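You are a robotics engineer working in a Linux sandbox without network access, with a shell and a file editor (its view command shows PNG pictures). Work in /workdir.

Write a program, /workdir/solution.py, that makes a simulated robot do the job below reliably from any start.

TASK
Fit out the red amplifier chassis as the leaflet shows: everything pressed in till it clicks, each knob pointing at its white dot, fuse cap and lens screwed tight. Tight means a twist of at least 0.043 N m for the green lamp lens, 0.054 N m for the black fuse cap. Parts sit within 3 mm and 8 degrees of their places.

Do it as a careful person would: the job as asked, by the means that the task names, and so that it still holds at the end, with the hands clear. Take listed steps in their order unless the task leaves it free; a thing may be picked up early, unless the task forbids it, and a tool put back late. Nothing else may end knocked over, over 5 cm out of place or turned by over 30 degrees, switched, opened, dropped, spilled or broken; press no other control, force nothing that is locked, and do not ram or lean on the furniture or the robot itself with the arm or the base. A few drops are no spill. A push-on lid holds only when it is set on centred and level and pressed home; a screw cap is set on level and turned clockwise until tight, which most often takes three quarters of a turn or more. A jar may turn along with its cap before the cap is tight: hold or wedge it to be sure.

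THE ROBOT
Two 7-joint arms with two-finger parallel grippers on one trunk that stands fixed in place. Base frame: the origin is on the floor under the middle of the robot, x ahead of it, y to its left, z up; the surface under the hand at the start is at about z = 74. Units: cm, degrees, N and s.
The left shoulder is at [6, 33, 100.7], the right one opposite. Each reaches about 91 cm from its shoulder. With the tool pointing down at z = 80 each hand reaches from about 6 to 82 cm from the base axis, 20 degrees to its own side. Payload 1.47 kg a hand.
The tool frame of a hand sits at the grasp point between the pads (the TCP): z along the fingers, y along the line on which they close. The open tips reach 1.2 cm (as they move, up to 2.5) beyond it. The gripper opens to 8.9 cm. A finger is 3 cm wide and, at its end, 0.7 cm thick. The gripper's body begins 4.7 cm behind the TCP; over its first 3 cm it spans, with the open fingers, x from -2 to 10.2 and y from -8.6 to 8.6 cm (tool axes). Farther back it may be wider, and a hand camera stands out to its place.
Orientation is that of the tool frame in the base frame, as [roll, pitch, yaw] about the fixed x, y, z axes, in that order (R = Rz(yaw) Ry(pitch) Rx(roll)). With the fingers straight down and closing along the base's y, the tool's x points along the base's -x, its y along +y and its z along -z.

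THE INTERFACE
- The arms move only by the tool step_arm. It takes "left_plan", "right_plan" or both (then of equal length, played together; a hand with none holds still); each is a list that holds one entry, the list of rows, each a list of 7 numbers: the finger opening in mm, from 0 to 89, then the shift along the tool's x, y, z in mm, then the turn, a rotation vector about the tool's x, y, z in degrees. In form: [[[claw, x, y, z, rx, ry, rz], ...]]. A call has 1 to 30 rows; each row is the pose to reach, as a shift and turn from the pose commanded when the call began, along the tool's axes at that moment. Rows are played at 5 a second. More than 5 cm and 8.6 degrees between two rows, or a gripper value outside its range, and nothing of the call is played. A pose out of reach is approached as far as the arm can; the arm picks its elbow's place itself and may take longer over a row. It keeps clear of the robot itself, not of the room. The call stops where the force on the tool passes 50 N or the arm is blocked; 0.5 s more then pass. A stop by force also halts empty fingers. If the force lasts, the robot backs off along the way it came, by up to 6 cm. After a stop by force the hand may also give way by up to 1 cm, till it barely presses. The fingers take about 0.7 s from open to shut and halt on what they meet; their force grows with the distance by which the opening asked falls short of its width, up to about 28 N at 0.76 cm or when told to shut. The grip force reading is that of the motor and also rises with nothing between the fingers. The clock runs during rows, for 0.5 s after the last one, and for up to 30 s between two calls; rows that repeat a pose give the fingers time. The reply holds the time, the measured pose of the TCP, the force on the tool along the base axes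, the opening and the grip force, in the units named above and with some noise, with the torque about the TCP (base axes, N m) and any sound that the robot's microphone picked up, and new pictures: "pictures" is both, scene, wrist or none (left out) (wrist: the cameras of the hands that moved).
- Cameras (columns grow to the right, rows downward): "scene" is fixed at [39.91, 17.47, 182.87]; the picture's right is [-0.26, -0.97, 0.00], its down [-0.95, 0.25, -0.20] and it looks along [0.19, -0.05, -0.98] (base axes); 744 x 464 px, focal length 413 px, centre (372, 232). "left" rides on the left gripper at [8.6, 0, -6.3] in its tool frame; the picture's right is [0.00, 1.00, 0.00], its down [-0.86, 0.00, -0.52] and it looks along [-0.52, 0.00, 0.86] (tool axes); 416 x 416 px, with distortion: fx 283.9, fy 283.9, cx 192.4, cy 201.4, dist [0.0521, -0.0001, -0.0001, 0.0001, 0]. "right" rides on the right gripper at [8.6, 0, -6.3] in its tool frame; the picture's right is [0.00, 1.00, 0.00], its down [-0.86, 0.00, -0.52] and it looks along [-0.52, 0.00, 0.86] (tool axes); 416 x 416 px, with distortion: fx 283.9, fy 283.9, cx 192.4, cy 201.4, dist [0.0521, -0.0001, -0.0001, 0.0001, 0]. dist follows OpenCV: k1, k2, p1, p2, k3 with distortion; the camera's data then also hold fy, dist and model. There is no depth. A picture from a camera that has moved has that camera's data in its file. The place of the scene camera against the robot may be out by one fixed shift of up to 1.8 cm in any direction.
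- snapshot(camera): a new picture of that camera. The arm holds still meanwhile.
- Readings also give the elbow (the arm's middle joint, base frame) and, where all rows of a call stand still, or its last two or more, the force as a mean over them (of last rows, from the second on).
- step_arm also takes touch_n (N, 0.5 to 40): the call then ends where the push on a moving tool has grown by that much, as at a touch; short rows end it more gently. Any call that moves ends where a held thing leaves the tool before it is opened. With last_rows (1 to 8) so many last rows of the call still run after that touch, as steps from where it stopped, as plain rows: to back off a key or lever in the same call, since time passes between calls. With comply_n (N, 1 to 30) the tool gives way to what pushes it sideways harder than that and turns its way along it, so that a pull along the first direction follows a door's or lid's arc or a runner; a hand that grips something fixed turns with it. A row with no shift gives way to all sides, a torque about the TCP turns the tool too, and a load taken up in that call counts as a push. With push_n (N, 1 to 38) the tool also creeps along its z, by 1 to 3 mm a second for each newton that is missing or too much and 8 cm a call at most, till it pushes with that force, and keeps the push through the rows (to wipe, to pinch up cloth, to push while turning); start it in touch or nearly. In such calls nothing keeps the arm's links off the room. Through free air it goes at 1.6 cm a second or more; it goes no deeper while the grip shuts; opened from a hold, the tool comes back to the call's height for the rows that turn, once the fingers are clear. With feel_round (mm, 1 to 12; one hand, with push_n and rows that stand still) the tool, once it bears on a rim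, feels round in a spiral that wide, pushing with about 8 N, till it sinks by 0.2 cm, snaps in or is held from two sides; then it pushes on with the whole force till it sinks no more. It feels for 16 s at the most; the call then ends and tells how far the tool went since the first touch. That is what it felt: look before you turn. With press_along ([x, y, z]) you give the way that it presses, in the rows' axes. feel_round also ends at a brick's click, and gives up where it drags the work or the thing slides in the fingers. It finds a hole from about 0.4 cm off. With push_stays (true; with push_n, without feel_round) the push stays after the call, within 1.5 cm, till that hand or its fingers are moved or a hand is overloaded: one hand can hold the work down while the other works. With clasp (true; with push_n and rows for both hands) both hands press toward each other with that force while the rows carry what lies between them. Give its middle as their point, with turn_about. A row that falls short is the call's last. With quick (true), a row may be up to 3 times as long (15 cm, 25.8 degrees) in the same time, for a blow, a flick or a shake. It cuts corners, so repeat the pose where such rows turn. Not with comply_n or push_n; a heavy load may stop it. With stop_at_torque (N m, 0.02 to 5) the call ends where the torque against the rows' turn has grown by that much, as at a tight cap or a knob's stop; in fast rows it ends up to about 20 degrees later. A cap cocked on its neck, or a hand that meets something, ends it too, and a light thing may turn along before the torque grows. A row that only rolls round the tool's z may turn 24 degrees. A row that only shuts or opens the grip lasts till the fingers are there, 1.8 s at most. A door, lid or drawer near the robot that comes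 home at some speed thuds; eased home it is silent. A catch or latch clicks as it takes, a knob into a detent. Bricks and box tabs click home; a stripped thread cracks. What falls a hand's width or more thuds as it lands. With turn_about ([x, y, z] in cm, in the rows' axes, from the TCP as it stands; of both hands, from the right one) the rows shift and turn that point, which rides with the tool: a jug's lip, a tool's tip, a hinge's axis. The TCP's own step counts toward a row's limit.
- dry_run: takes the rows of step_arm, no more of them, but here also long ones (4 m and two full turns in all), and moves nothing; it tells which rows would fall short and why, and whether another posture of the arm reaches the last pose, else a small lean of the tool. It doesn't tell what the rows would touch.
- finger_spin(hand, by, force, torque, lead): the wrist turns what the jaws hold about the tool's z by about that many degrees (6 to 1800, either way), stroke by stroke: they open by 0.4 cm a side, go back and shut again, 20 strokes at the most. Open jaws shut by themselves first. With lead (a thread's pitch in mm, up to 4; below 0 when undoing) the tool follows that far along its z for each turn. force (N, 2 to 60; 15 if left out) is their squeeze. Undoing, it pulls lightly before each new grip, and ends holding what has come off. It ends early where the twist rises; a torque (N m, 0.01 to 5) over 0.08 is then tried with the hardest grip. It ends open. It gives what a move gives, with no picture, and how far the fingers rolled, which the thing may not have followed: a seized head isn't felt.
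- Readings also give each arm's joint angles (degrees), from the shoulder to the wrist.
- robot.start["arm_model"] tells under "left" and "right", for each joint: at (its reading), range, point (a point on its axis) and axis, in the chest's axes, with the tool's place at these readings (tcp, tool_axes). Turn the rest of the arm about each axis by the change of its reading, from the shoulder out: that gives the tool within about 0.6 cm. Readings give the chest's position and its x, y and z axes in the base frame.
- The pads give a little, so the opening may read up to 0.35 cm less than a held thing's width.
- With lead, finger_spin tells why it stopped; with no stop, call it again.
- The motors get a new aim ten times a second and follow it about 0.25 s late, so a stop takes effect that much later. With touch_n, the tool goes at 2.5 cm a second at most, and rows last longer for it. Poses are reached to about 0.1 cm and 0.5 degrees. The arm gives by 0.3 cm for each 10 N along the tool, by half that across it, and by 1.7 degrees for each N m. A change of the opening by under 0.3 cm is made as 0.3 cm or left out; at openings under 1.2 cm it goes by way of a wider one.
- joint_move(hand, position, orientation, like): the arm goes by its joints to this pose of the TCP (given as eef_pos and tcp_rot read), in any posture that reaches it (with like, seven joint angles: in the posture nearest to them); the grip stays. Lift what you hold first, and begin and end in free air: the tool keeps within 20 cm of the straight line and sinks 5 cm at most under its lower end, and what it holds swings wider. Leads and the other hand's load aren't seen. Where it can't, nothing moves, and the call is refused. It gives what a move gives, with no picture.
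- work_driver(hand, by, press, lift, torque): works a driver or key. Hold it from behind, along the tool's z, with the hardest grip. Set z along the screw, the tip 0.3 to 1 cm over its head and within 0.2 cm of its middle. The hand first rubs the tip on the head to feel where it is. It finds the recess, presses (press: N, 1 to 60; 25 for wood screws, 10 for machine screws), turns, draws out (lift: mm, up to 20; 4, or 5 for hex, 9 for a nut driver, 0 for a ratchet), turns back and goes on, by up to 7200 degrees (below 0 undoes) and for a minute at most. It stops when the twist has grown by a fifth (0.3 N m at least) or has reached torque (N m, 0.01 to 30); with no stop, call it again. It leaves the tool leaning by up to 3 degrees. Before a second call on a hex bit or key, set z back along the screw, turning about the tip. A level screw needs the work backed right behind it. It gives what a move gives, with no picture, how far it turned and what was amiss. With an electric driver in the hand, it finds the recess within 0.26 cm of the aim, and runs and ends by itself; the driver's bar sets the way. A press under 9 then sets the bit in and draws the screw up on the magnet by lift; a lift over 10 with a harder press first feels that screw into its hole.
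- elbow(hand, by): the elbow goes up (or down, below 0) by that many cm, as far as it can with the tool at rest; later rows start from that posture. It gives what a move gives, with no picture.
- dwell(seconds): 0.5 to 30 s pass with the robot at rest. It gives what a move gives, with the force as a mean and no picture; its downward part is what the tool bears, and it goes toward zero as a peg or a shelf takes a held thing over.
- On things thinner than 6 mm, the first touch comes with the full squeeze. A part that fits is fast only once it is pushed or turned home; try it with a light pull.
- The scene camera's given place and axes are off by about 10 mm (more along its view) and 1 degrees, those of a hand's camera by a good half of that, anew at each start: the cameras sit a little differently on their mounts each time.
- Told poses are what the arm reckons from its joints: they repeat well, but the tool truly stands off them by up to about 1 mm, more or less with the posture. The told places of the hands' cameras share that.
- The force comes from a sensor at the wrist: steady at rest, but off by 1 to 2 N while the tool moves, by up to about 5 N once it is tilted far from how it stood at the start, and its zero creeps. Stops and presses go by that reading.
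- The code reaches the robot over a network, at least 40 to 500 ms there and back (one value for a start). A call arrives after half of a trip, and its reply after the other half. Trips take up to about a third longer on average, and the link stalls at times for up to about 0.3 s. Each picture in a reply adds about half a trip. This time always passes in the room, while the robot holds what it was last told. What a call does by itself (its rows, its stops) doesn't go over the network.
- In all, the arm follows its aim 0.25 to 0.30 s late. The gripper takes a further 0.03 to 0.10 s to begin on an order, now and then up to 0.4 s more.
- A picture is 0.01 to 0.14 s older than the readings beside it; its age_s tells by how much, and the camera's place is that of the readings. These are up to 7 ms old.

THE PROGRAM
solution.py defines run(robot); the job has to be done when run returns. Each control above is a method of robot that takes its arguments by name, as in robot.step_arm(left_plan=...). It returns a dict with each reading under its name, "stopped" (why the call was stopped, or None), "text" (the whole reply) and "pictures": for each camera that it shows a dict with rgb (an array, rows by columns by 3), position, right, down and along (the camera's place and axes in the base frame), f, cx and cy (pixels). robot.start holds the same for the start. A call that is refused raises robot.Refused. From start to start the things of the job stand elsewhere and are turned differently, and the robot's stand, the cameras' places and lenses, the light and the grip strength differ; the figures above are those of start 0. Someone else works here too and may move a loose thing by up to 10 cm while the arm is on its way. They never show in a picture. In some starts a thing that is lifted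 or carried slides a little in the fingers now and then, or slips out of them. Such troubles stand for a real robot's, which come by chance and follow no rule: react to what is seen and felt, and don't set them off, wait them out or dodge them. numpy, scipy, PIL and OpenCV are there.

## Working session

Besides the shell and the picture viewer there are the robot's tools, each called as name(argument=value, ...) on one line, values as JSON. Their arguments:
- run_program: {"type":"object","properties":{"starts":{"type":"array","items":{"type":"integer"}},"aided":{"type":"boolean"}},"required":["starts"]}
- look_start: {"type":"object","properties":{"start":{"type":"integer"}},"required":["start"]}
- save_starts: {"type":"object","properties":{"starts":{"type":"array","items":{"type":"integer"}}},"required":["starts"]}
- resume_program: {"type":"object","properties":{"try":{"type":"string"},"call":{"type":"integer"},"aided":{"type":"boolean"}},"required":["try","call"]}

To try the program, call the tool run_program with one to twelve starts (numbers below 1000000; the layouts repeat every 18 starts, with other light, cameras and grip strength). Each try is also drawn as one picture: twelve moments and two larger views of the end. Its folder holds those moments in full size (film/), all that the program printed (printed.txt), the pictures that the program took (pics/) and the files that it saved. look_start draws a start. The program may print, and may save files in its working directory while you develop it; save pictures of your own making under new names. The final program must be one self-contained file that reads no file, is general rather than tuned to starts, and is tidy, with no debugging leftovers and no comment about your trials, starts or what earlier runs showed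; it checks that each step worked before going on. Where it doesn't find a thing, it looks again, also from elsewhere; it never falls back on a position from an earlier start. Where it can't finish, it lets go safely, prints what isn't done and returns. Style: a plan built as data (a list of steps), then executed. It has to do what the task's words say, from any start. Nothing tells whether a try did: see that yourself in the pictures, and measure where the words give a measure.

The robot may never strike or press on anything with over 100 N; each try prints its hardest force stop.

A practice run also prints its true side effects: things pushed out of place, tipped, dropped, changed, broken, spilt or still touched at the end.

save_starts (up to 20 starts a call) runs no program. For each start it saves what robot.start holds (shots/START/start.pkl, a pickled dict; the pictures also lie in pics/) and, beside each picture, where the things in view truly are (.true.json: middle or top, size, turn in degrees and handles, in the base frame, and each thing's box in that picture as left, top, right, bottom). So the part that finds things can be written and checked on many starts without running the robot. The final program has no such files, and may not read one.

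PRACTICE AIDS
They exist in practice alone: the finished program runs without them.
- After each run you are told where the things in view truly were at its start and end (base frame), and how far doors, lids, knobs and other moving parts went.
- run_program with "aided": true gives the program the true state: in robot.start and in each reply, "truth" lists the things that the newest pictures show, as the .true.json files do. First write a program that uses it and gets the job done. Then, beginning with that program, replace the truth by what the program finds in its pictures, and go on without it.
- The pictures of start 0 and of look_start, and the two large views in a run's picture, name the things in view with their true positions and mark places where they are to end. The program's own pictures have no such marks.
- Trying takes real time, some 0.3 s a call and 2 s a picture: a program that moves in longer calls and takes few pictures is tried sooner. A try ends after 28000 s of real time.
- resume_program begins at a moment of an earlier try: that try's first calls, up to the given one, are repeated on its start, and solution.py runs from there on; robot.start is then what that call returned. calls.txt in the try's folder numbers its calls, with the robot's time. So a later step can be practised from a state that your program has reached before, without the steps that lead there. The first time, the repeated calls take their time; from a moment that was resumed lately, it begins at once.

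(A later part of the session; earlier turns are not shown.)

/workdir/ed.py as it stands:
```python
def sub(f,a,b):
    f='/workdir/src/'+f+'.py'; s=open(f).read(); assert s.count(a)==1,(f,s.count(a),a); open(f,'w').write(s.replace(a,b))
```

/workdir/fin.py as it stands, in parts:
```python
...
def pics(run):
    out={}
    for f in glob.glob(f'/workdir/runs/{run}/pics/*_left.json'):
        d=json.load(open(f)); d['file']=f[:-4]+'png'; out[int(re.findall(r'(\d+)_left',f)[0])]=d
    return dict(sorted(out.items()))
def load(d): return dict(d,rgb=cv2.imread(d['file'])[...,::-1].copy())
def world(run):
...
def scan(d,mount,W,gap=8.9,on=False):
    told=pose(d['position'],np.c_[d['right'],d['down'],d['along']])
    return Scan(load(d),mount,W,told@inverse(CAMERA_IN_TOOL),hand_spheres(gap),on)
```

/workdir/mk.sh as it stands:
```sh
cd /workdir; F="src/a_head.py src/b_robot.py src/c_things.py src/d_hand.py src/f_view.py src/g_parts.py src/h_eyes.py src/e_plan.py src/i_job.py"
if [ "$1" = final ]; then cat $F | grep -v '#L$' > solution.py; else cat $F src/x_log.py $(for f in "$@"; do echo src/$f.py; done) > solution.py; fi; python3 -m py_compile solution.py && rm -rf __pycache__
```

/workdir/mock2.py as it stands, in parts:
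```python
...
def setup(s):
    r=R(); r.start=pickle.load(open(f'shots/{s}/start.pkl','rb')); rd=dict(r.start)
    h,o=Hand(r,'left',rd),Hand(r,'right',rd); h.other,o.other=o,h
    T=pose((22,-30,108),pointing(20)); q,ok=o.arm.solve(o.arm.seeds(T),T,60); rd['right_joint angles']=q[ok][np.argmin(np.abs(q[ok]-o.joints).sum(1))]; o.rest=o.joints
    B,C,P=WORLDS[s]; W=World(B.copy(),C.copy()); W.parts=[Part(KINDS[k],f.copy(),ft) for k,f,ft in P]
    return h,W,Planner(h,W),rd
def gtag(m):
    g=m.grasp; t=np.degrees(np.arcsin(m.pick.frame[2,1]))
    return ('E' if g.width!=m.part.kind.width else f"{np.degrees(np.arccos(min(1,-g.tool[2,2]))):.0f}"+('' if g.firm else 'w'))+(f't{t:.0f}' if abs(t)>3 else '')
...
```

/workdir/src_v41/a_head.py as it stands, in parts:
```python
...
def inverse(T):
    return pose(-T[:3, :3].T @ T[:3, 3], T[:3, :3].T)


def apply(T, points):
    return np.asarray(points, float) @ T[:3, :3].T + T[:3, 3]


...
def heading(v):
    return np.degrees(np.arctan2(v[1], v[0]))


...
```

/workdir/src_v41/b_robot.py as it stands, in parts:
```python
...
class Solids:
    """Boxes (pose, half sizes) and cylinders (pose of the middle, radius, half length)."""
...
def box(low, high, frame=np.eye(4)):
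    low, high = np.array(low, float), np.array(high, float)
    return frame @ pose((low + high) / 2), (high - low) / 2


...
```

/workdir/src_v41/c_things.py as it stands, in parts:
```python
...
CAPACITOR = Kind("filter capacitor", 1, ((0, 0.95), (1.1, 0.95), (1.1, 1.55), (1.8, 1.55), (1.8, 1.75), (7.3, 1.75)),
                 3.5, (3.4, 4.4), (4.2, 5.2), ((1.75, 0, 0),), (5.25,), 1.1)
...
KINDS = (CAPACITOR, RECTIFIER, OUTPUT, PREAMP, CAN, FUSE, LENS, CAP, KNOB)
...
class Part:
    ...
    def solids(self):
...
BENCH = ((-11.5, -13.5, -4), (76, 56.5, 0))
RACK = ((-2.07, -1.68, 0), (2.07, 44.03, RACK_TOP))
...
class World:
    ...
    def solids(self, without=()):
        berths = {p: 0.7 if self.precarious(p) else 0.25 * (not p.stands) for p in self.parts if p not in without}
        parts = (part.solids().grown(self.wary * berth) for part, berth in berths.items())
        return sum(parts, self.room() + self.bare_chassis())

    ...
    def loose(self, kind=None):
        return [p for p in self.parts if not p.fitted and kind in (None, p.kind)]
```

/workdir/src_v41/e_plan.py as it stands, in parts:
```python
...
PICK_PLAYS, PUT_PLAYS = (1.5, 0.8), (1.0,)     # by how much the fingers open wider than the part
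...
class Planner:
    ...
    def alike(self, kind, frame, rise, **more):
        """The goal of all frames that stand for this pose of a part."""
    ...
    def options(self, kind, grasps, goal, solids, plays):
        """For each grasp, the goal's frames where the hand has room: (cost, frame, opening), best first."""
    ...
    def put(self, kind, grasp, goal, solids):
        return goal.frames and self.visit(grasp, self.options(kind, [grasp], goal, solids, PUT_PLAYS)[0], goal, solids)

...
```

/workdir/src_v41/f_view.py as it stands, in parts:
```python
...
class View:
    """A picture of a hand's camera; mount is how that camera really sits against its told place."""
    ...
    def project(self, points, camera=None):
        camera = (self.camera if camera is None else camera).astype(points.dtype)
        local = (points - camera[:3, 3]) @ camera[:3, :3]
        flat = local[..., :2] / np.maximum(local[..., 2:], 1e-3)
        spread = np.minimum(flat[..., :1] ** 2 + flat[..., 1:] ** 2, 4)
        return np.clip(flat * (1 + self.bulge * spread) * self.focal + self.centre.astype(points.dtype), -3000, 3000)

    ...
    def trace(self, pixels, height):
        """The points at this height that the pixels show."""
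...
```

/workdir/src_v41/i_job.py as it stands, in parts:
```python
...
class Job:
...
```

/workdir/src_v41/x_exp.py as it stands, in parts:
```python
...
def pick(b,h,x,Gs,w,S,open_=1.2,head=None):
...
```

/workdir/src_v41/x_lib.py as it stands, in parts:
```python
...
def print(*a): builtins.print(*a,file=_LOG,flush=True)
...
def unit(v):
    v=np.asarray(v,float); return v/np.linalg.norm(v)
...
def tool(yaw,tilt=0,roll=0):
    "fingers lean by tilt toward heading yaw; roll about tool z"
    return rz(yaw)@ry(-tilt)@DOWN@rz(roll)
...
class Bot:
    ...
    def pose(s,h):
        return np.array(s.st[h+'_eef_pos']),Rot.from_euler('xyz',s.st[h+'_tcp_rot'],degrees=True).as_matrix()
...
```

View /workdir/pics/m.png

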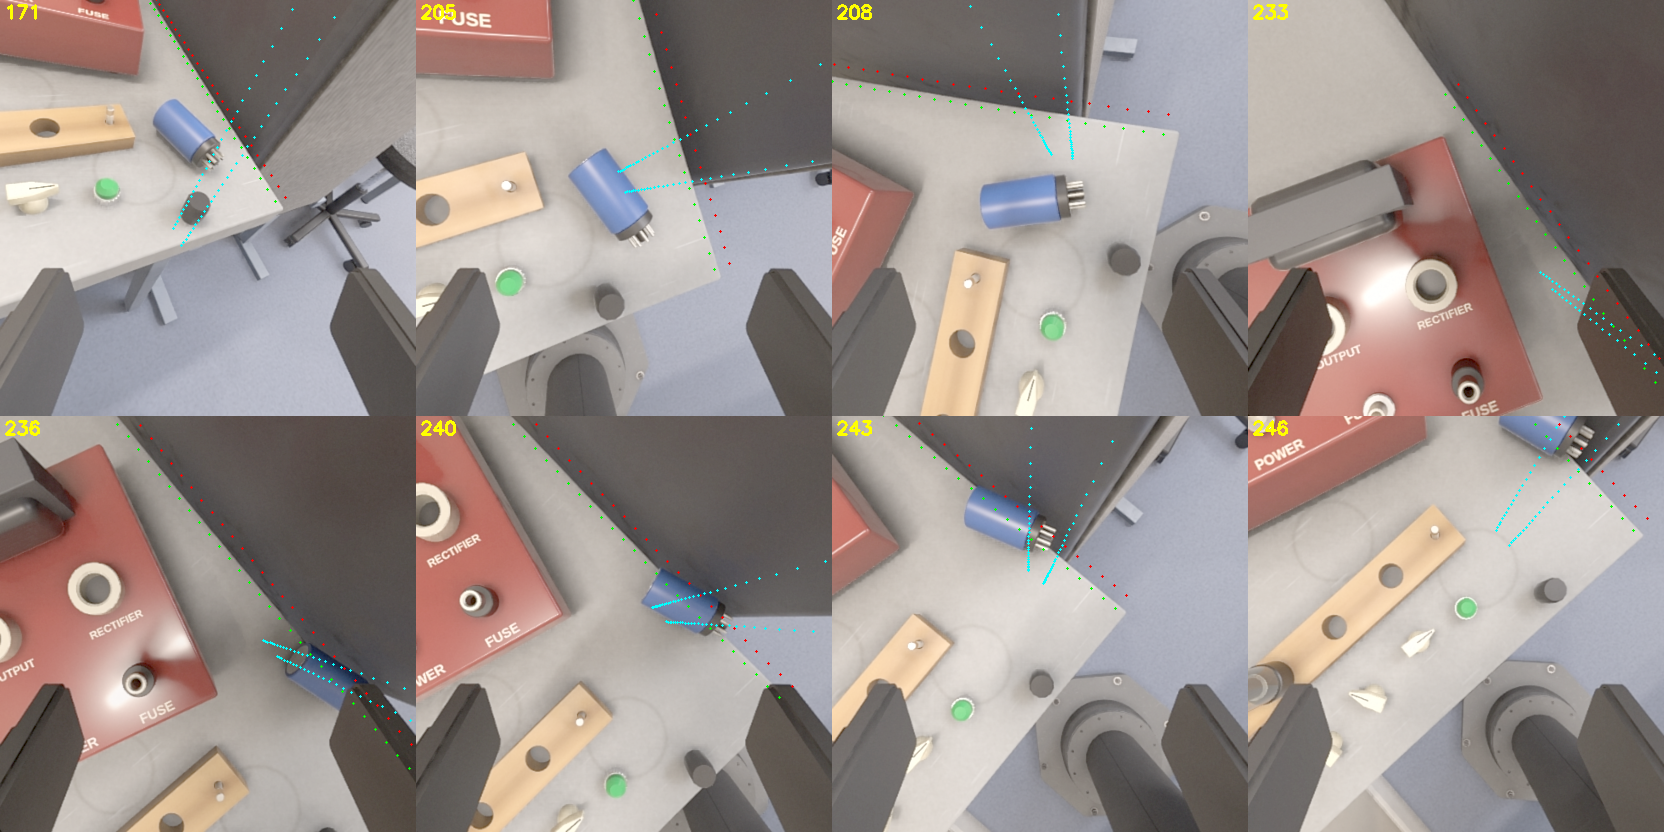

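```bash
cd /workdir && cat > w33.py <<'EOF'
from mock2 import *
def trial(a):
    wy,wx=a
    h,W,PL,rd=setup(12); B,C,P=pickle.load(open('/tmp/w210.pkl','rb')); W.bench,W.chassis=B,C; W.parts=[Part(KINDS[k],f.copy(),ft) for k,f,ft in P]
    def room():
        boxes=[BENCH,RACK,((-90,57,-74),(90,90,150)),((wx,-90,-74),(90,wy,70)),((36,-14,0),(76,57,30))]
        return Solids([box(*b,W.bench) for b in boxes]+[box((-20,-48,60),(17,48,74))])
    W.room=room; p=W.loose(CAPACITOR)[0]; out=[a]
    W.wary=False
    grasps=PL.grasps(p.kind,p); src=PL.alike(p.kind,p.frame,5.0)
    for pl in (PL,Planner(h.other,W)):
        o=pl.options(p.kind,grasps,src,W.solids([p]),PICK_PLAYS); out.append(sum(map(bool,o)))
    for f in (PL.way_on,PL.slide,PL.fetch):
        m=f(p); out.append(m and (gtag(m),m.put.goal.place,m.pick.tool[:3,2].round(2)))
    return out
if __name__=='__main__':
    for o in Pool(2).imap(trial,[(-14.5,-13),(-15.2,-6),(-15.5,-5),(-16.5,-5)]): print(o,flush=True)
EOF
time OMP_NUM_THREADS=1 python3 w33.py
cat > w34.py <<'EOF'
from fin import *
ims=[]
for run in ('042_start206','042_start207','042_start208','042_start211'):
    P=pics(run); b,ch,mount=world(run); c=apply(b,(-5,-15.4,0)); 
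    def good(k):
        v=View.__new__(View); d=P[k]; T=pose(d['position'],np.c_[d['right'],d['down'],d['along']]); l=apply(inverse(T),c)
        return np.linalg.norm(l) if l[2]>5 and abs(l[0]/l[2])<0.5 and -0.55<l[1]/l[2]<0.1 else 999
    for k in sorted(P,key=good)[:2]:
        v=View(load(P[k]),mount); im=cv2.imread(P[k]['file']); im=np.clip((im/255.)**0.5*255,0,255).astype(np.uint8).copy()
        def line(a,c,col):
            for u in v.project(apply(b,np.linspace(a,c,30))): cv2.circle(im,(int(u[0]),int(u[1])),1,col,-1)
        line((-11.5,-13.5,0),(30,-13.5,0),(0,255,0)); line((-5,-15.4,-10),(-5,-15.4,15),(255,255,0))
        cv2.putText(im,run[-3:]+' '+str(k),(4,18),0,0.6,(0,255,255),2); ims.append(im)
cv2.imwrite('pics/m.png',np.vstack([np.hstack(ims[i:i+4]) for i in (0,4)]))
EOF
time python3 w34.py
```

```text
[(-14.5, -13), 0, 0, None, None, None]
[(-15.2, -6), 9, 9, ('64wt-33', 'bench', array([-0.28, -0.59, -0.75])), None, ('64wt-33', 'bench', array([-0.28, -0.59, -0.75]))]
[(-15.5, -5), 18, 18, ('64wt-33', 'bench', array([-0.28, -0.59, -0.75])), None, ('64wt-33', 'bench', array([-0.28, -0.59, -0.75]))]
[(-16.5, -5), 44, 44, ('64t-25', 'bench', array([-0.31, -0.49, -0.81])), None, ('90wt-25', 'bench', array([ 0.12, -0.41, -0.91]))]
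real	0m12.039s
user	0m20.882s
sys	0m0.605s

real	0m28.682s
user	0m30.574s
sys	0m4.015s
```

View /workdir/pics/m.png

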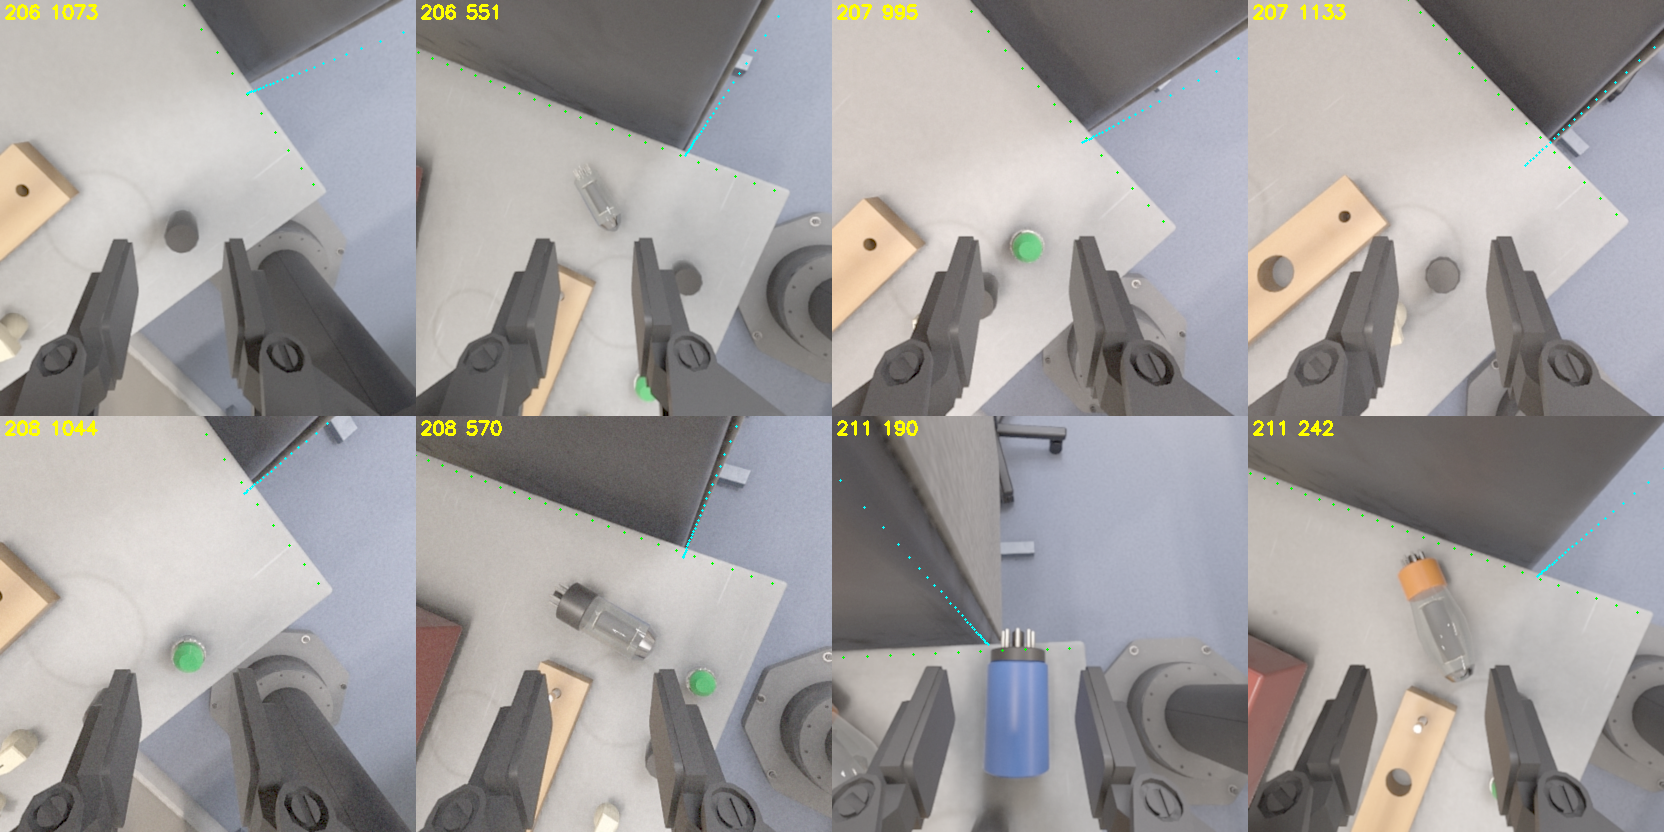

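```bash
cd /workdir && cat > w35.py <<'EOF'
from fin import *
obs=[('042_start206',1073,[(300,61),(400,19)]),('042_start207',995,[(300,107),(400,56)]),('042_start210',205,[(330,173),(405,162)]),('042_start210',240,[(330,199),(400,199)]),
     ('042_start206',551,[(290,115),(335,10)]),('042_start208',570,[(280,100),(315,10)]),('042_start210',208,[(255,90),(254,10)]),('042_start211',190,[(120,150),(40,15)]),('042_start210',171,[(290,130),(370,45)])]
A=[];B=[]; ims=[]
for run,k,px in obs:
    P=pics(run); b,ch,mount=world(run); v=View(load(P[k]),mount); c=apply(inverse(b),v.camera[:3,3]); g=apply(inverse(b),v.trace(px,74))
    print(run,k,c,[round(heading(x-c),1) for x in g])
    for x in g: d=unit((x-c)[:2]); n=np.array([-d[1],d[0]]); A.append(n); B.append(n@c[:2])
A=np.array(A);B=np.array(B); p=np.linalg.lstsq(A,B,rcond=None)[0]; print(p,A@p-B)
EOF
python3 w35.py; sed -i 's/\[(-14.5,-13),(-15.2,-6),(-15.5,-5),(-16.5,-5)\]/[(-15.3,-13),(-15.3,-8),(-15.6,-13),(-15.6,-8),(-16,-13),(-16,-8)]/' w33.py; OMP_NUM_THREADS=1 python3 w33.py; python3 -c "
import cv2,glob,numpy as np
ims=[cv2.imread(sorted(glob.glob(f'/workdir/runs/{r}/film/*.png'))[k]) for r,k in (('042_start206',3),('040_start200',3),('042_start207',3),('040_start204',3))]
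ims=[np.clip((i/255.)**0.6*255,0,255).astype(np.uint8) for i in ims]
cv2.imwrite('/workdir/pics/m.png',np.vstack([np.hstack(ims[:2]),np.hstack(ims[2:])]))"
```

```text
042_start206 1073 [ -3.08 -10.19  17.96] [np.float64(-105.2), np.float64(-107.1)]
042_start207 995 [-3.24 -9.25 17.93] [np.float64(-102.2), np.float64(-104.6)]
042_start210 205 [-2.19 -3.03 22.53] [np.float64(-98.7), np.float64(-98.9)]
042_start210 240 [ 4.12 -7.66 26.21] [np.float64(-132.8), np.float64(-133.3)]
042_start206 551 [-3.98 -9.73 22.67] [np.float64(-97.2), np.float64(-93.1)]
042_start208 570 [-5.09 -8.12 22.43] [np.float64(-87.4), np.float64(-87.9)]
042_start210 208 [-6.46 -7.44 22.67] [np.float64(-82.6), np.float64(-80.3)]
042_start211 190 [ -8.57 -11.18  18.35] [np.float64(-60.2), np.float64(-60.7)]
042_start210 171 [-18.82   6.86  20.94] [np.float64(-61.5), np.float64(-62.9)]
[ -5.  -17.8] [ 0.14  0.39  0.09  0.45 -0.54 -0.48  0.19  0.31 -0.   -0.58 -0.35 -0.27  0.12 -0.31 -0.19 -0.13  0.35  1.08]
[(-15.3, -13), 10, 10, ('64wt-33', 'bench', array([-0.28, -0.59, -0.75])), None, ('64wt-33', 'bench', array([-0.28, -0.59, -0.75]))]
[(-15.3, -8), 10, 10, ('64wt-33', 'bench', array([-0.28, -0.59, -0.75])), None, ('64wt-33', 'bench', array([-0.28, -0.59, -0.75]))]
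[(-15.6, -13), 18, 18, ('64wt-33', 'bench', array([-0.28, -0.59, -0.75])), None, ('64wt-33', 'bench', array([-0.28, -0.59, -0.75]))]
[(-15.6, -8), 18, 18, ('64wt-33', 'bench', array([-0.28, -0.59, -0.75])), None, ('64wt-33', 'bench', array([-0.28, -0.59, -0.75]))]
[(-16, -13), 29, 29, ('90wt-25', 'bench', array([ 0.12, -0.41, -0.91])), None, ('90wt-25', 'bench', array([ 0.12, -0.41, -0.91]))]
[(-16, -8), 29, 29, ('90wt-25', 'bench', array([ 0.12, -0.41, -0.91])), None, ('90wt-25', 'bench', array([ 0.12, -0.41, -0.91]))]
```

View /workdir/pics/m.png

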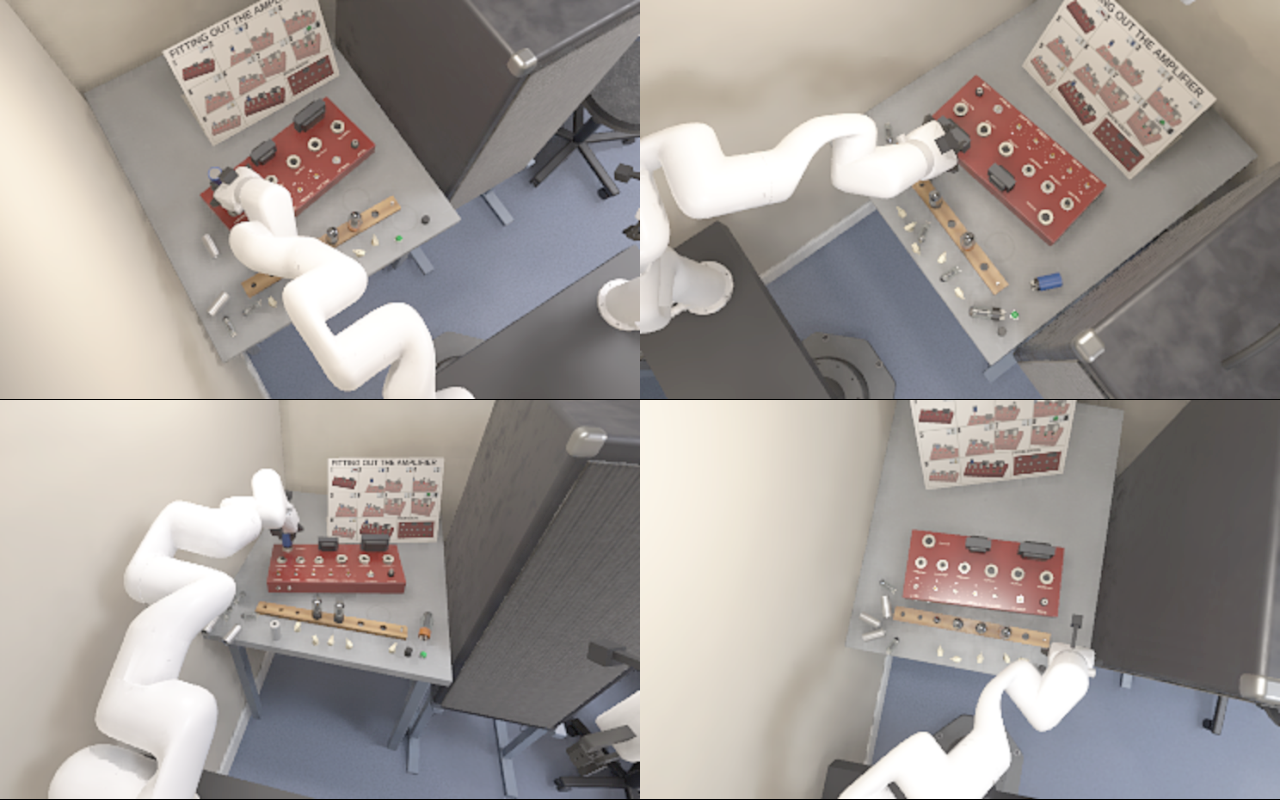

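```bash
cd /workdir && cat > p42.py <<'EOF'
from ed import sub
sub('c_things','''        boxes = [BENCH, RACK, ((-90, 57, -74), (90, 90, 150)), ((-13, -90, -74), (90, -14.5, 70)),
                 ((36, -14, 0), (76, 57, 30))]
''','''        wall, cabinet = ((-90, 57, -74), (90, 90, 150)), ((-13, -90, -74), (90, -14.5 if self.wary else -16, 70))
        boxes = [BENCH, RACK, wall, cabinet, ((36, -14, 0), (76, 57, 30))]
''')
sub('c_things','''        self.wary = False               # whether the hand is to keep wide of parts that may roll
''','''        self.wary = False               # whether the hand is to keep wide of the cabinet and of parts that may roll
''')
sub('e_plan','''"""The move that plan gives with the hand kept wide of parts that may roll, else with it close by them."""''','''"""The move that plan gives with the hand kept wide of things, else with it close by them."""''')
EOF
python3 p42.py && cat > src/x_one.py <<'EOF'

class Enough(Exception): pass
_fit=Job.fit
def fit(self,step):
    _fit(self,step); raise Enough
Job.fit=fit
_run=run
def run(robot):
    try: _run(robot)
    except Enough: print('first step done')
EOF
sh mk.sh x_one
```

```text
(no output)
```

resume_program(try="042_start210", call=184, aided=false)

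```text
start 210: the program ran to its end; ended at 613 s after 210 calls; force stops 0; side effects: none; picture: runs/043_start210/film.png
truly, at the start (base frame, cm): red amplifier chassis middle [74.6, 5.3, 79.5], turned -105.0 degrees; white cartridge fuse middle [52.5, -8.0, 75.6], turned -90.0 degrees; small preamp valve middle [63.3, 33.4, 75.0], turned 146.0 degrees; silver shielding can middle [42.3, 45.8, 75.3], turned -42.0 degrees; small preamp valve middle [52.5, 28.3, 77.7], turned -90.0 degrees; silver shielding can middle [43.2, 24.7, 75.3], turned -141.0 degrees; small preamp valve middle [68.5, 31.7, 75.0], turned -73.0 degrees; silver shielding can middle [47.9, 45.7, 75.3], turned 54.0 degrees; black-based output valve middle [52.5, 17.0, 78.8], turned -90.0 degrees; black-based output valve middle [52.5, 10.4, 78.8], turned -90.0 degrees; tan-based rectifier valve middle [41.5, 31.1, 75.8], turned -86.0 degrees; blue filter capacitor middle [49.2, -14.9, 75.7], turned -160.0 degrees; cream pointer knob middle [48.0, 20.8, 75.0], turned 147.0 degrees; cream pointer knob middle [45.1, 15.5, 75.0], turned -107.0 degrees; cream pointer knob middle [45.5, 11.4, 75.0], turned -82.0 degrees; cream pointer knob middle [46.0, 5.8, 75.0], turned -64.0 degrees
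truly, at the end (base frame, cm): red amplifier chassis middle [74.6, 5.3, 79.5], turned -105.0 degrees; small preamp valve middle [63.3, 33.4, 75.0], turned 146.0 degrees; silver shielding can middle [42.3, 45.8, 75.3], turned -42.0 degrees; small preamp valve middle [68.5, 31.7, 75.0], turned -73.0 degrees; silver shielding can middle [47.9, 45.7, 75.3], turned 54.0 degrees; black-based output valve middle [52.5, 17.0, 78.8], turned -90.0 degrees; black-based output valve middle [52.5, 10.4, 78.8], turned -90.0 degrees; tan-based rectifier valve middle [41.5, 31.1, 75.8], turned -86.0 degrees; blue filter capacitor middle [85.4, 19.4, 83.7], turned 111.0 degrees; cream pointer knob middle [45.1, 15.5, 75.0], turned -107.0 degrees; cream pointer knob middle [45.5, 11.4, 75.0], turned -82.0 degrees; cream pointer knob middle [46.0, 5.8, 75.0], turned -64.0 degrees; cream pointer knob middle [46.7, -0.9, 75.0], turned 176.0 degrees; green lamp lens middle [46.0, -5.8, 74.8], turned 46.0 degrees; black fuse cap middle [42.2, -12.1, 75.2], turned -122.0 degrees; amplifier leaflet middle [104.7, 22.2, 87.3], turned -89.0 degrees
first step done
```

```bash
cd /workdir; cut -c1-200 runs/043_start210/log.txt; for s in 206 207 208 209 211; do echo $s; cat runs/042_start$s/printed.txt; done
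```

```text
overview 0.88 0.8
mount [-0.38  0.24  0.89] [ 0.17 -0.59  0.07] chassis [74.44  5.15 74.1 ] -105.03 
bench [52.45 -8.15 74.1 ] -0.11
   found 18 weakest [('rectifier valve', 0.91, '#25 err '), ('knob', 0.88, '#25 err ')]
   found 0 weakest []
   ends before 0.27
   ends shielding can 0.53 #28
   ends before 0.33
   ends shielding can 0.33 #29
   ends before 0
    refused [-40.4 -22.3  89.4 144.2 152.  -43.1 -36. ] [-19. -85. 105. 147. 154.  23. -42.] 0
    refused [-40.4 -22.3  89.4 144.2 152.  -43.1 -36. ] [-30. -53.  97. 146. 153. -10. -39.] 2
    refused [-32.2 -36.4 103.3 143.7 137.5  39.9 -18.1] [-25. -61. 104. 145. 146.  32. -30.] 1
    refused [-32.2 -36.4 103.3 143.7 137.5  39.9 -18.1] [-29. -48. 104. 145. 142.  36. -24.] 2
    refused [-15.4 -35.7  78.  133.8 136.7  32.9 -52. ] [-19. -85. 105. 147. 154.  23. -42.] 0
    refused [-15.4 -35.7  78.  133.8 136.7  32.9 -52. ] [-17. -60.  92. 140. 145.  28. -47.] 2
    strayed [-18. -52.  73. 117. 121.  -6. -34.] [ 13.2  -6.2  68.6 121.3  72.7 -49.3 -15.6]
    no way [ 13.2  -6.2  68.6 121.3  72.7 -49.3 -15.6] [-19. -85. 105. 147. 154.  23. -42.] False
    refused [  1.  -75.4  85.6 139.4 146.5   5.6 -69.5] [-23. -69. 102. 145. 169.  18. -71.] 0
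    refused [-10.9 -74.4  94.7 142.5 155.2  12.6 -65.8] [-23. -69. 102. 145. 169.  18. -71.] 2
    no way [-10.9 -74.4  94.7 142.5 155.2  12.6 -65.8] [-23. -69. 102. 145. 169.  18. -71.] False
   ends fuse cap 0.75 #30
   ends before -0.24
   ends shielding can -0.53 #31
  chassis (array([ 0.  , -0.03]), np.float64(0.06)) 
needs [-0.15 -0.15 -0.15 -0.15 -0.15 -0.15 -0.15 -0.15 -0.15 -0.15 -0.15 -0.15 -0.15 -0.15 -0.15 -0.15 -0.15 -0.15]
  confirm 1.13 [-0.02  0.  ] 0.0 #34 err 
== filter capacitor [ 50.22 -14.65  75.85] l 64 -> seat [85.38 19.29 80.1 ] 
  last look 1.16 [0.04 0.68]
  confirm 1.12 [0.02 0.  ] 0.0 #35 err 
  grip short t 562.7 [50.98, -14.36, 77.89] F [0.0, 0.0, -0.1] T [0.01, 0.07, -0.01] gap 3.4 23.1 
  held #36 err 
  touch [-0.08  0.06  0.83] t 584.2 [84.13, 21.02, 85.38] F [-1.7, 0.4, 0.2] T [0.08, 0.12, -0.03] gap 3.4 23.3 the force on the tool changed by as much as was as
  push [-0.07  0.05  0.83] t 585.2 [84.15, 21.02, 85.38] F [-3.5, 0.5, 2.6] T [0.07, 0.17, -0.05] gap 3.4 22.9 
  push [-0.08  0.05  0.77] t 586.3 [84.11, 21.02, 85.31] F [-1.1, 0.8, 3.1] T [0.02, 0.04, -0.02] gap 3.4 23.3 
  push [-0.08  0.08  0.65] t 587.3 [84.11, 21.05, 85.19] F [-1.8, 0.9, 4.9] T [0.0, 0.04, -0.02] gap 3.4 23.2 
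  push [-0.08  0.06  0.5 ] t 588.4 [84.1, 21.04, 85.04] F [-2.3, 1.2, 6.5] T [0.01, 0.08, -0.04] gap 3.4 23.9 
  push [-0.09  0.06  0.46] t 589.7 [84.07, 21.03, 84.99] F [-3.8, 1.2, 9.1] T [-0.01, 0.1, -0.05] gap 3.4 23.6 
  push [-0.08  0.05  0.43] t 590.7 [84.07, 21.03, 84.96] F [-4.7, 1.6, 10.9] T [-0.06, 0.11, -0.07] gap 3.4 23.3 
  push [-0.07  0.04  0.36] t 591.8 [84.07, 21.02, 84.88] F [-3.4, 1.1, 12.3] T [-0.11, 0.05, -0.08] gap 3.4 22.8 
  push [-0.06  0.02  0.32] t 592.8 [84.07, 21.01, 84.84] F [-4.7, 1.4, 14.3] T [-0.15, 0.07, -0.09] gap 3.4 23.6 
    heard  snap
  push [-0.03  0.01 -0.05] t 593.9 [84.08, 21.01, 84.46] F [-1.9, 0.5, 12.3] T [-0.2, -0.08, -0.02] gap 3.4 23.6 
  inspect #37 0.41 [0.28 0.  ]
  RESULT filter capacitor #37 err  real 733s
206
207
208
209
211
```

```bash
cd /workdir && python3 -c "
from ed import sub
sub('c_things','self.wary = False               #','self.wary = True                #')" && sh mk.sh final && awk 'length>120' solution.py; rm -rf src_v42; cp -r src src_v42; cp solution.py final_v42.py; diff final_v41.py final_v42.py
```

```text
447c447
<         self.wary = False               # whether the hand is to keep wide of parts that may roll
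---
>         self.wary = True                # whether the hand is to keep wide of the cabinet and of parts that may roll
451,452c451,452
<         boxes = [BENCH, RACK, ((-90, 57, -74), (90, 90, 150)), ((-13, -90, -74), (90, -14.5, 70)),
<                  ((36, -14, 0), (76, 57, 30))]
---
>         wall, cabinet = ((-90, 57, -74), (90, 90, 150)), ((-13, -90, -74), (90, -14.5 if self.wary else -16, 70))
>         boxes = [BENCH, RACK, wall, cabinet, ((36, -14, 0), (76, 57, 30))]
1797c1797
<         """The move that plan gives with the hand kept wide of parts that may roll, else with it close by them."""
---
>         """The move that plan gives with the hand kept wide of things, else with it close by them."""
```

run_program(starts=[212,213,214,215], aided=false)

```text
start 212: the program ran to its end; ended at 2534 s after 1442 calls; force stops 0; side effects: none; picture: runs/044_start212/film.png
truly, at the start (base frame, cm): red amplifier chassis middle [71.9, 16.7, 79.5], turned -89.0 degrees; white cartridge fuse middle [52.5, -8.0, 75.6], turned -90.0 degrees; small preamp valve middle [41.7, 26.2, 75.0], turned 58.0 degrees; silver shielding can middle [55.7, 40.6, 75.3], turned -81.0 degrees; small preamp valve middle [40.8, 33.2, 75.0], turned -149.0 degrees; silver shielding can middle [48.7, 36.0, 75.3], turned -111.0 degrees; small preamp valve middle [41.4, 44.6, 75.0], turned 116.0 degrees; silver shielding can middle [42.1, 38.9, 75.3], turned 146.0 degrees; black-based output valve middle [52.5, 17.0, 78.8], turned -90.0 degrees; black-based output valve middle [52.5, 10.4, 78.8], turned -90.0 degrees; tan-based rectifier valve middle [52.5, 3.8, 79.7], turned -90.0 degrees; blue filter capacitor middle [65.6, -14.6, 75.7], turned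 -155.0 degrees; cream pointer knob middle [43.8, 20.7, 75.0], turned -59.0 degrees; cream pointer knob middle [43.8, 15.0, 75.0], turned -98.0 degrees; cream pointer knob middle [44.7, 10.9, 75.0], turned -83.0 degrees; cream pointer knob middle [45.4, 4.9, 75.0], turned 175.0 degrees
truly, at the end (base frame, cm): red amplifier chassis middle [71.9, 16.7, 79.5], turned -89.0 degrees; silver shielding can middle [72.2, 28.5, 83.1], turned -169.0 degrees; silver shielding can middle [72.3, 22.3, 83.1], turned 167.0 degrees; small preamp valve middle [72.3, 22.3, 82.8], turned -164.0 degrees; silver shielding can middle [72.1, 34.7, 83.1], turned -179.0 degrees; black-based output valve middle [72.6, 7.2, 84.3], turned -93.0 degrees; black-based output valve middle [72.5, 14.7, 84.3], turned -79.0 degrees; tan-based rectifier valve middle [72.7, -0.8, 85.2], turned -85.0 degrees; blue filter capacitor middle [78.5, 33.3, 83.6], turned -165.0 degrees; cream pointer knob middle [65.6, 29.5, 81.1], turned -89.0 degrees; cream pointer knob middle [65.9, 12.7, 81.1], turned -89.0 degrees; cream pointer knob middle [65.5, 35.1, 81.1], turned -89.0 degrees; cream pointer knob middle [65.7, 23.9, 81.1], turned -89.0 degrees; cream pointer knob middle [65.8, 18.3, 81.1], turned -88.0 degrees; green lamp lens middle [65.7, 5.6, 81.0], turned 77.0 degrees; black fuse cap middle [65.8, -0.9, 82.2], turned -10.0 degrees

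start 213: the program ran to its end; ended at 2288 s after 1458 calls; force stops 0; side effects: none; picture: runs/044_start213/film.png
truly, at the start (base frame, cm): red amplifier chassis middle [74.9, 21.0, 79.5], turned -91.0 degrees; white cartridge fuse middle [57.5, -3.0, 75.6], turned -90.0 degrees; small preamp valve middle [47.1, 50.9, 75.0], turned 103.0 degrees; silver shielding can middle [53.9, 41.2, 75.3], turned -124.0 degrees; small preamp valve middle [47.0, 38.9, 75.0], turned -92.0 degrees; silver shielding can middle [58.2, 48.9, 75.3], turned -80.0 degrees; small preamp valve middle [52.9, 50.2, 75.0], turned 72.0 degrees; silver shielding can middle [49.4, 31.0, 77.1], turned -71.0 degrees; black-based output valve middle [57.5, 22.0, 78.8], turned -90.0 degrees; black-based output valve middle [57.5, 15.4, 78.8], turned -90.0 degrees; tan-based rectifier valve middle [57.5, 8.8, 79.7], turned -90.0 degrees; blue filter capacitor middle [68.9, -10.0, 75.7], turned 45.0 degrees; cream pointer knob middle [49.3, 25.7, 75.0], turned 101.0 degrees; cream pointer knob middle [51.5, 15.9, 75.0], turned -102.0 degrees; cream pointer knob middle [46.5, 18.3, 75.0], turned -25.0 degrees; cream pointer knob middle [48.8, 11.4, 75.0], turned -67.0 degrees
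truly, at the end (base frame, cm): red amplifier chassis middle [74.9, 21.0, 79.5], turned -91.0 degrees; silver shielding can middle [75.5, 26.5, 83.1], turned 158.0 degrees; silver shielding can middle [75.6, 32.7, 83.1], turned 165.0 degrees; small preamp valve middle [75.5, 26.5, 82.9], turned 159.0 degrees; silver shielding can middle [75.7, 38.9, 83.1], turned -66.0 degrees; black-based output valve middle [75.3, 11.4, 84.3], turned -95.0 degrees; black-based output valve middle [75.4, 18.9, 84.3], turned -83.0 degrees; tan-based rectifier valve middle [75.1, 3.5, 85.2], turned -89.0 degrees; blue filter capacitor middle [82.0, 37.3, 83.7], turned 168.0 degrees; cream pointer knob middle [68.7, 17.2, 81.1], turned -91.0 degrees; cream pointer knob middle [68.9, 28.4, 81.1], turned -91.0 degrees; cream pointer knob middle [69.0, 34.0, 81.1], turned -91.0 degrees; cream pointer knob middle [69.1, 39.6, 81.1], turned -91.0 degrees; cream pointer knob middle [68.8, 22.8, 81.1], turned -91.0 degrees; green lamp lens middle [68.3, 10.1, 81.0], turned -48.0 degrees; black fuse cap middle [68.2, 3.6, 82.2], turned 145.0 degrees

start 214: the program ran to its end; ended at 3220 s after 1950 calls; force stops 0; side effects: none; picture: runs/044_start214/film.png
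truly, at the start (base frame, cm): red amplifier chassis middle [82.6, 21.8, 79.5], turned 92.0 degrees; white cartridge fuse middle [57.5, 2.0, 75.6], turned -90.0 degrees; small preamp valve middle [53.9, 44.9, 75.0], turned 79.0 degrees; silver shielding can middle [47.5, 46.1, 75.3], turned -125.0 degrees; small preamp valve middle [54.1, 40.3, 76.8], turned -59.0 degrees; silver shielding can middle [66.9, 43.7, 75.3], turned -73.0 degrees; small preamp valve middle [48.1, 35.8, 75.0], turned 144.0 degrees; silver shielding can middle [54.0, 53.4, 75.3], turned 173.0 degrees; black-based output valve middle [61.7, 13.1, 75.5], turned 165.0 degrees; black-based output valve middle [57.5, 20.4, 78.8], turned -90.0 degrees; tan-based rectifier valve middle [65.6, -1.7, 75.8], turned 175.0 degrees; blue filter capacitor middle [52.8, -3.8, 75.7], turned 165.0 degrees; cream pointer knob middle [51.0, 30.6, 75.0], turned -69.0 degrees; cream pointer knob middle [48.9, 26.1, 75.0], turned -112.0 degrees; cream pointer knob middle [49.2, 21.5, 75.0], turned -82.0 degrees; cream pointer knob middle [53.0, 16.1, 75.0], turned 156.0 degrees
truly, at the end (base frame, cm): red amplifier chassis middle [76.2, 22.5, 79.5], turned 82.0 degrees; small preamp valve middle [74.9, 17.0, 82.9], turned 122.0 degrees; silver shielding can middle [74.1, 10.8, 83.1], turned 147.0 degrees; small preamp valve middle [73.3, 4.7, 82.8], turned -106.0 degrees; silver shielding can middle [73.3, 4.7, 83.1], turned -14.0 degrees; small preamp valve middle [74.1, 10.8, 82.9], turned 137.0 degrees; silver shielding can middle [74.9, 17.0, 83.1], turned 152.0 degrees; black-based output valve middle [75.9, 24.5, 84.3], turned 143.0 degrees; black-based output valve middle [76.9, 31.9, 84.3],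 turned -77.0 degrees; tan-based rectifier valve middle [78.0, 39.9, 85.2], turned 170.0 degrees; blue filter capacitor middle [67.2, 7.0, 83.7], turned -172.0 degrees; cream pointer knob middle [81.3, 14.4, 81.1], turned 82.0 degrees; cream pointer knob middle [82.8, 25.5, 81.1], turned 82.0 degrees; cream pointer knob middle [82.0, 19.9, 81.1], turned 82.0 degrees; cream pointer knob middle [79.8, 3.3, 81.1], turned 82.0 degrees; cream pointer knob middle [80.5, 8.8, 81.1], turned 83.0 degrees

start 215: the program ran to its end; ended at 2512 s after 1473 calls; force stops 0; side effects: none; picture: runs/044_start215/film.png
truly, at the start (base frame, cm): red amplifier chassis middle [76.1, 11.4, 79.5], turned -96.0 degrees; white cartridge fuse middle [57.5, -8.0, 75.6], turned -90.0 degrees; small preamp valve middle [48.4, 32.0, 75.0], turned -169.0 degrees; silver shielding can middle [59.5, 39.6, 75.3], turned 3.0 degrees; small preamp valve middle [57.5, 28.3, 77.7], turned -90.0 degrees; silver shielding can middle [70.9, 45.2, 75.4], turned 40.0 degrees; small preamp valve middle [65.3, 44.7, 75.0], turned -53.0 degrees; silver shielding can middle [50.8, 40.7, 75.3], turned 116.0 degrees; black-based output valve middle [57.5, 17.0, 78.8], turned -90.0 degrees; black-based output valve middle [57.5, 10.4, 78.8], turned -90.0 degrees; tan-based rectifier valve middle [57.4, -19.3, 75.8], turned -129.0 degrees; blue filter capacitor middle [57.5, -2.8, 78.1], turned -90.0 degrees; cream pointer knob middle [50.6, 23.4, 75.0], turned 171.0 degrees; cream pointer knob middle [50.9, 17.5, 75.0], turned 101.0 degrees; cream pointer knob middle [50.3, 11.1, 75.0], turned -9.0 degrees; cream pointer knob middle [51.4, 6.2, 75.0], turned -51.0 degrees
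truly, at the end (base frame, cm): red amplifier chassis middle [76.1, 11.4, 79.5], turned -96.0 degrees; silver shielding can middle [77.9, 23.1, 83.1], turned 174.0 degrees; silver shielding can middle [77.2, 16.9, 83.1], turned -50.0 degrees; small preamp valve middle [77.2, 16.9, 82.9], turned -178.0 degrees; silver shielding can middle [78.5, 29.2, 83.1], turned 176.0 degrees; black-based output valve middle [75.5, 1.9, 84.3], turned -97.0 degrees; black-based output valve middle [76.4, 9.3, 84.3], turned -86.0 degrees; tan-based rectifier valve middle [74.7, -6.1, 85.2], turned 135.0 degrees; blue filter capacitor middle [84.6, 27.0, 83.6], turned -59.0 degrees; cream pointer knob middle [72.0, 30.4, 81.1], turned -97.0 degrees; cream pointer knob middle [69.5, 8.2, 81.1], turned -96.0 degrees; cream pointer knob middle [70.8, 19.3, 81.1], turned -96.0 degrees; cream pointer knob middle [71.4, 24.9, 81.1], turned -96.0 degrees; cream pointer knob middle [70.1, 13.7, 81.1], turned -97.0 degrees; green lamp lens middle [68.5, 1.1, 81.0], turned -61.0 degrees; black fuse cap middle [67.8, -5.3, 82.2], turned 117.0 degrees
```

```bash
cd /workdir; for s in 212 213 214 215; do echo "$s: $(cat runs/044_start$s/printed.txt)"; done; python3 - <<'EOF'
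import glob,re,cv2,numpy as np
rows=[]
for run in ('042_start206','042_start207','042_start208','042_start209','042_start211','044_start212','044_start213','044_start214','044_start215'):
    fs=sorted(glob.glob(f'runs/{run}/pics/*_left.png'),key=lambda f:int(re.findall(r'(\d+)_left',f)[0]))
    ims=[]
    for f in (fs[-6],fs[-3]):
        im=cv2.imread(f)[:300].copy(); cv2.putText(im,run[-3:],(4,18),0,0.6,(0,255,255),2); ims.append(im)
    rows.append(np.hstack(ims))
rows.append(0*rows[0])
cv2.imwrite('pics/m.png',np.vstack([np.hstack(rows[i:i+2]) for i in range(0,10,2)]))
EOF
```

```text
212: 
213: 
214: 
215: 
```

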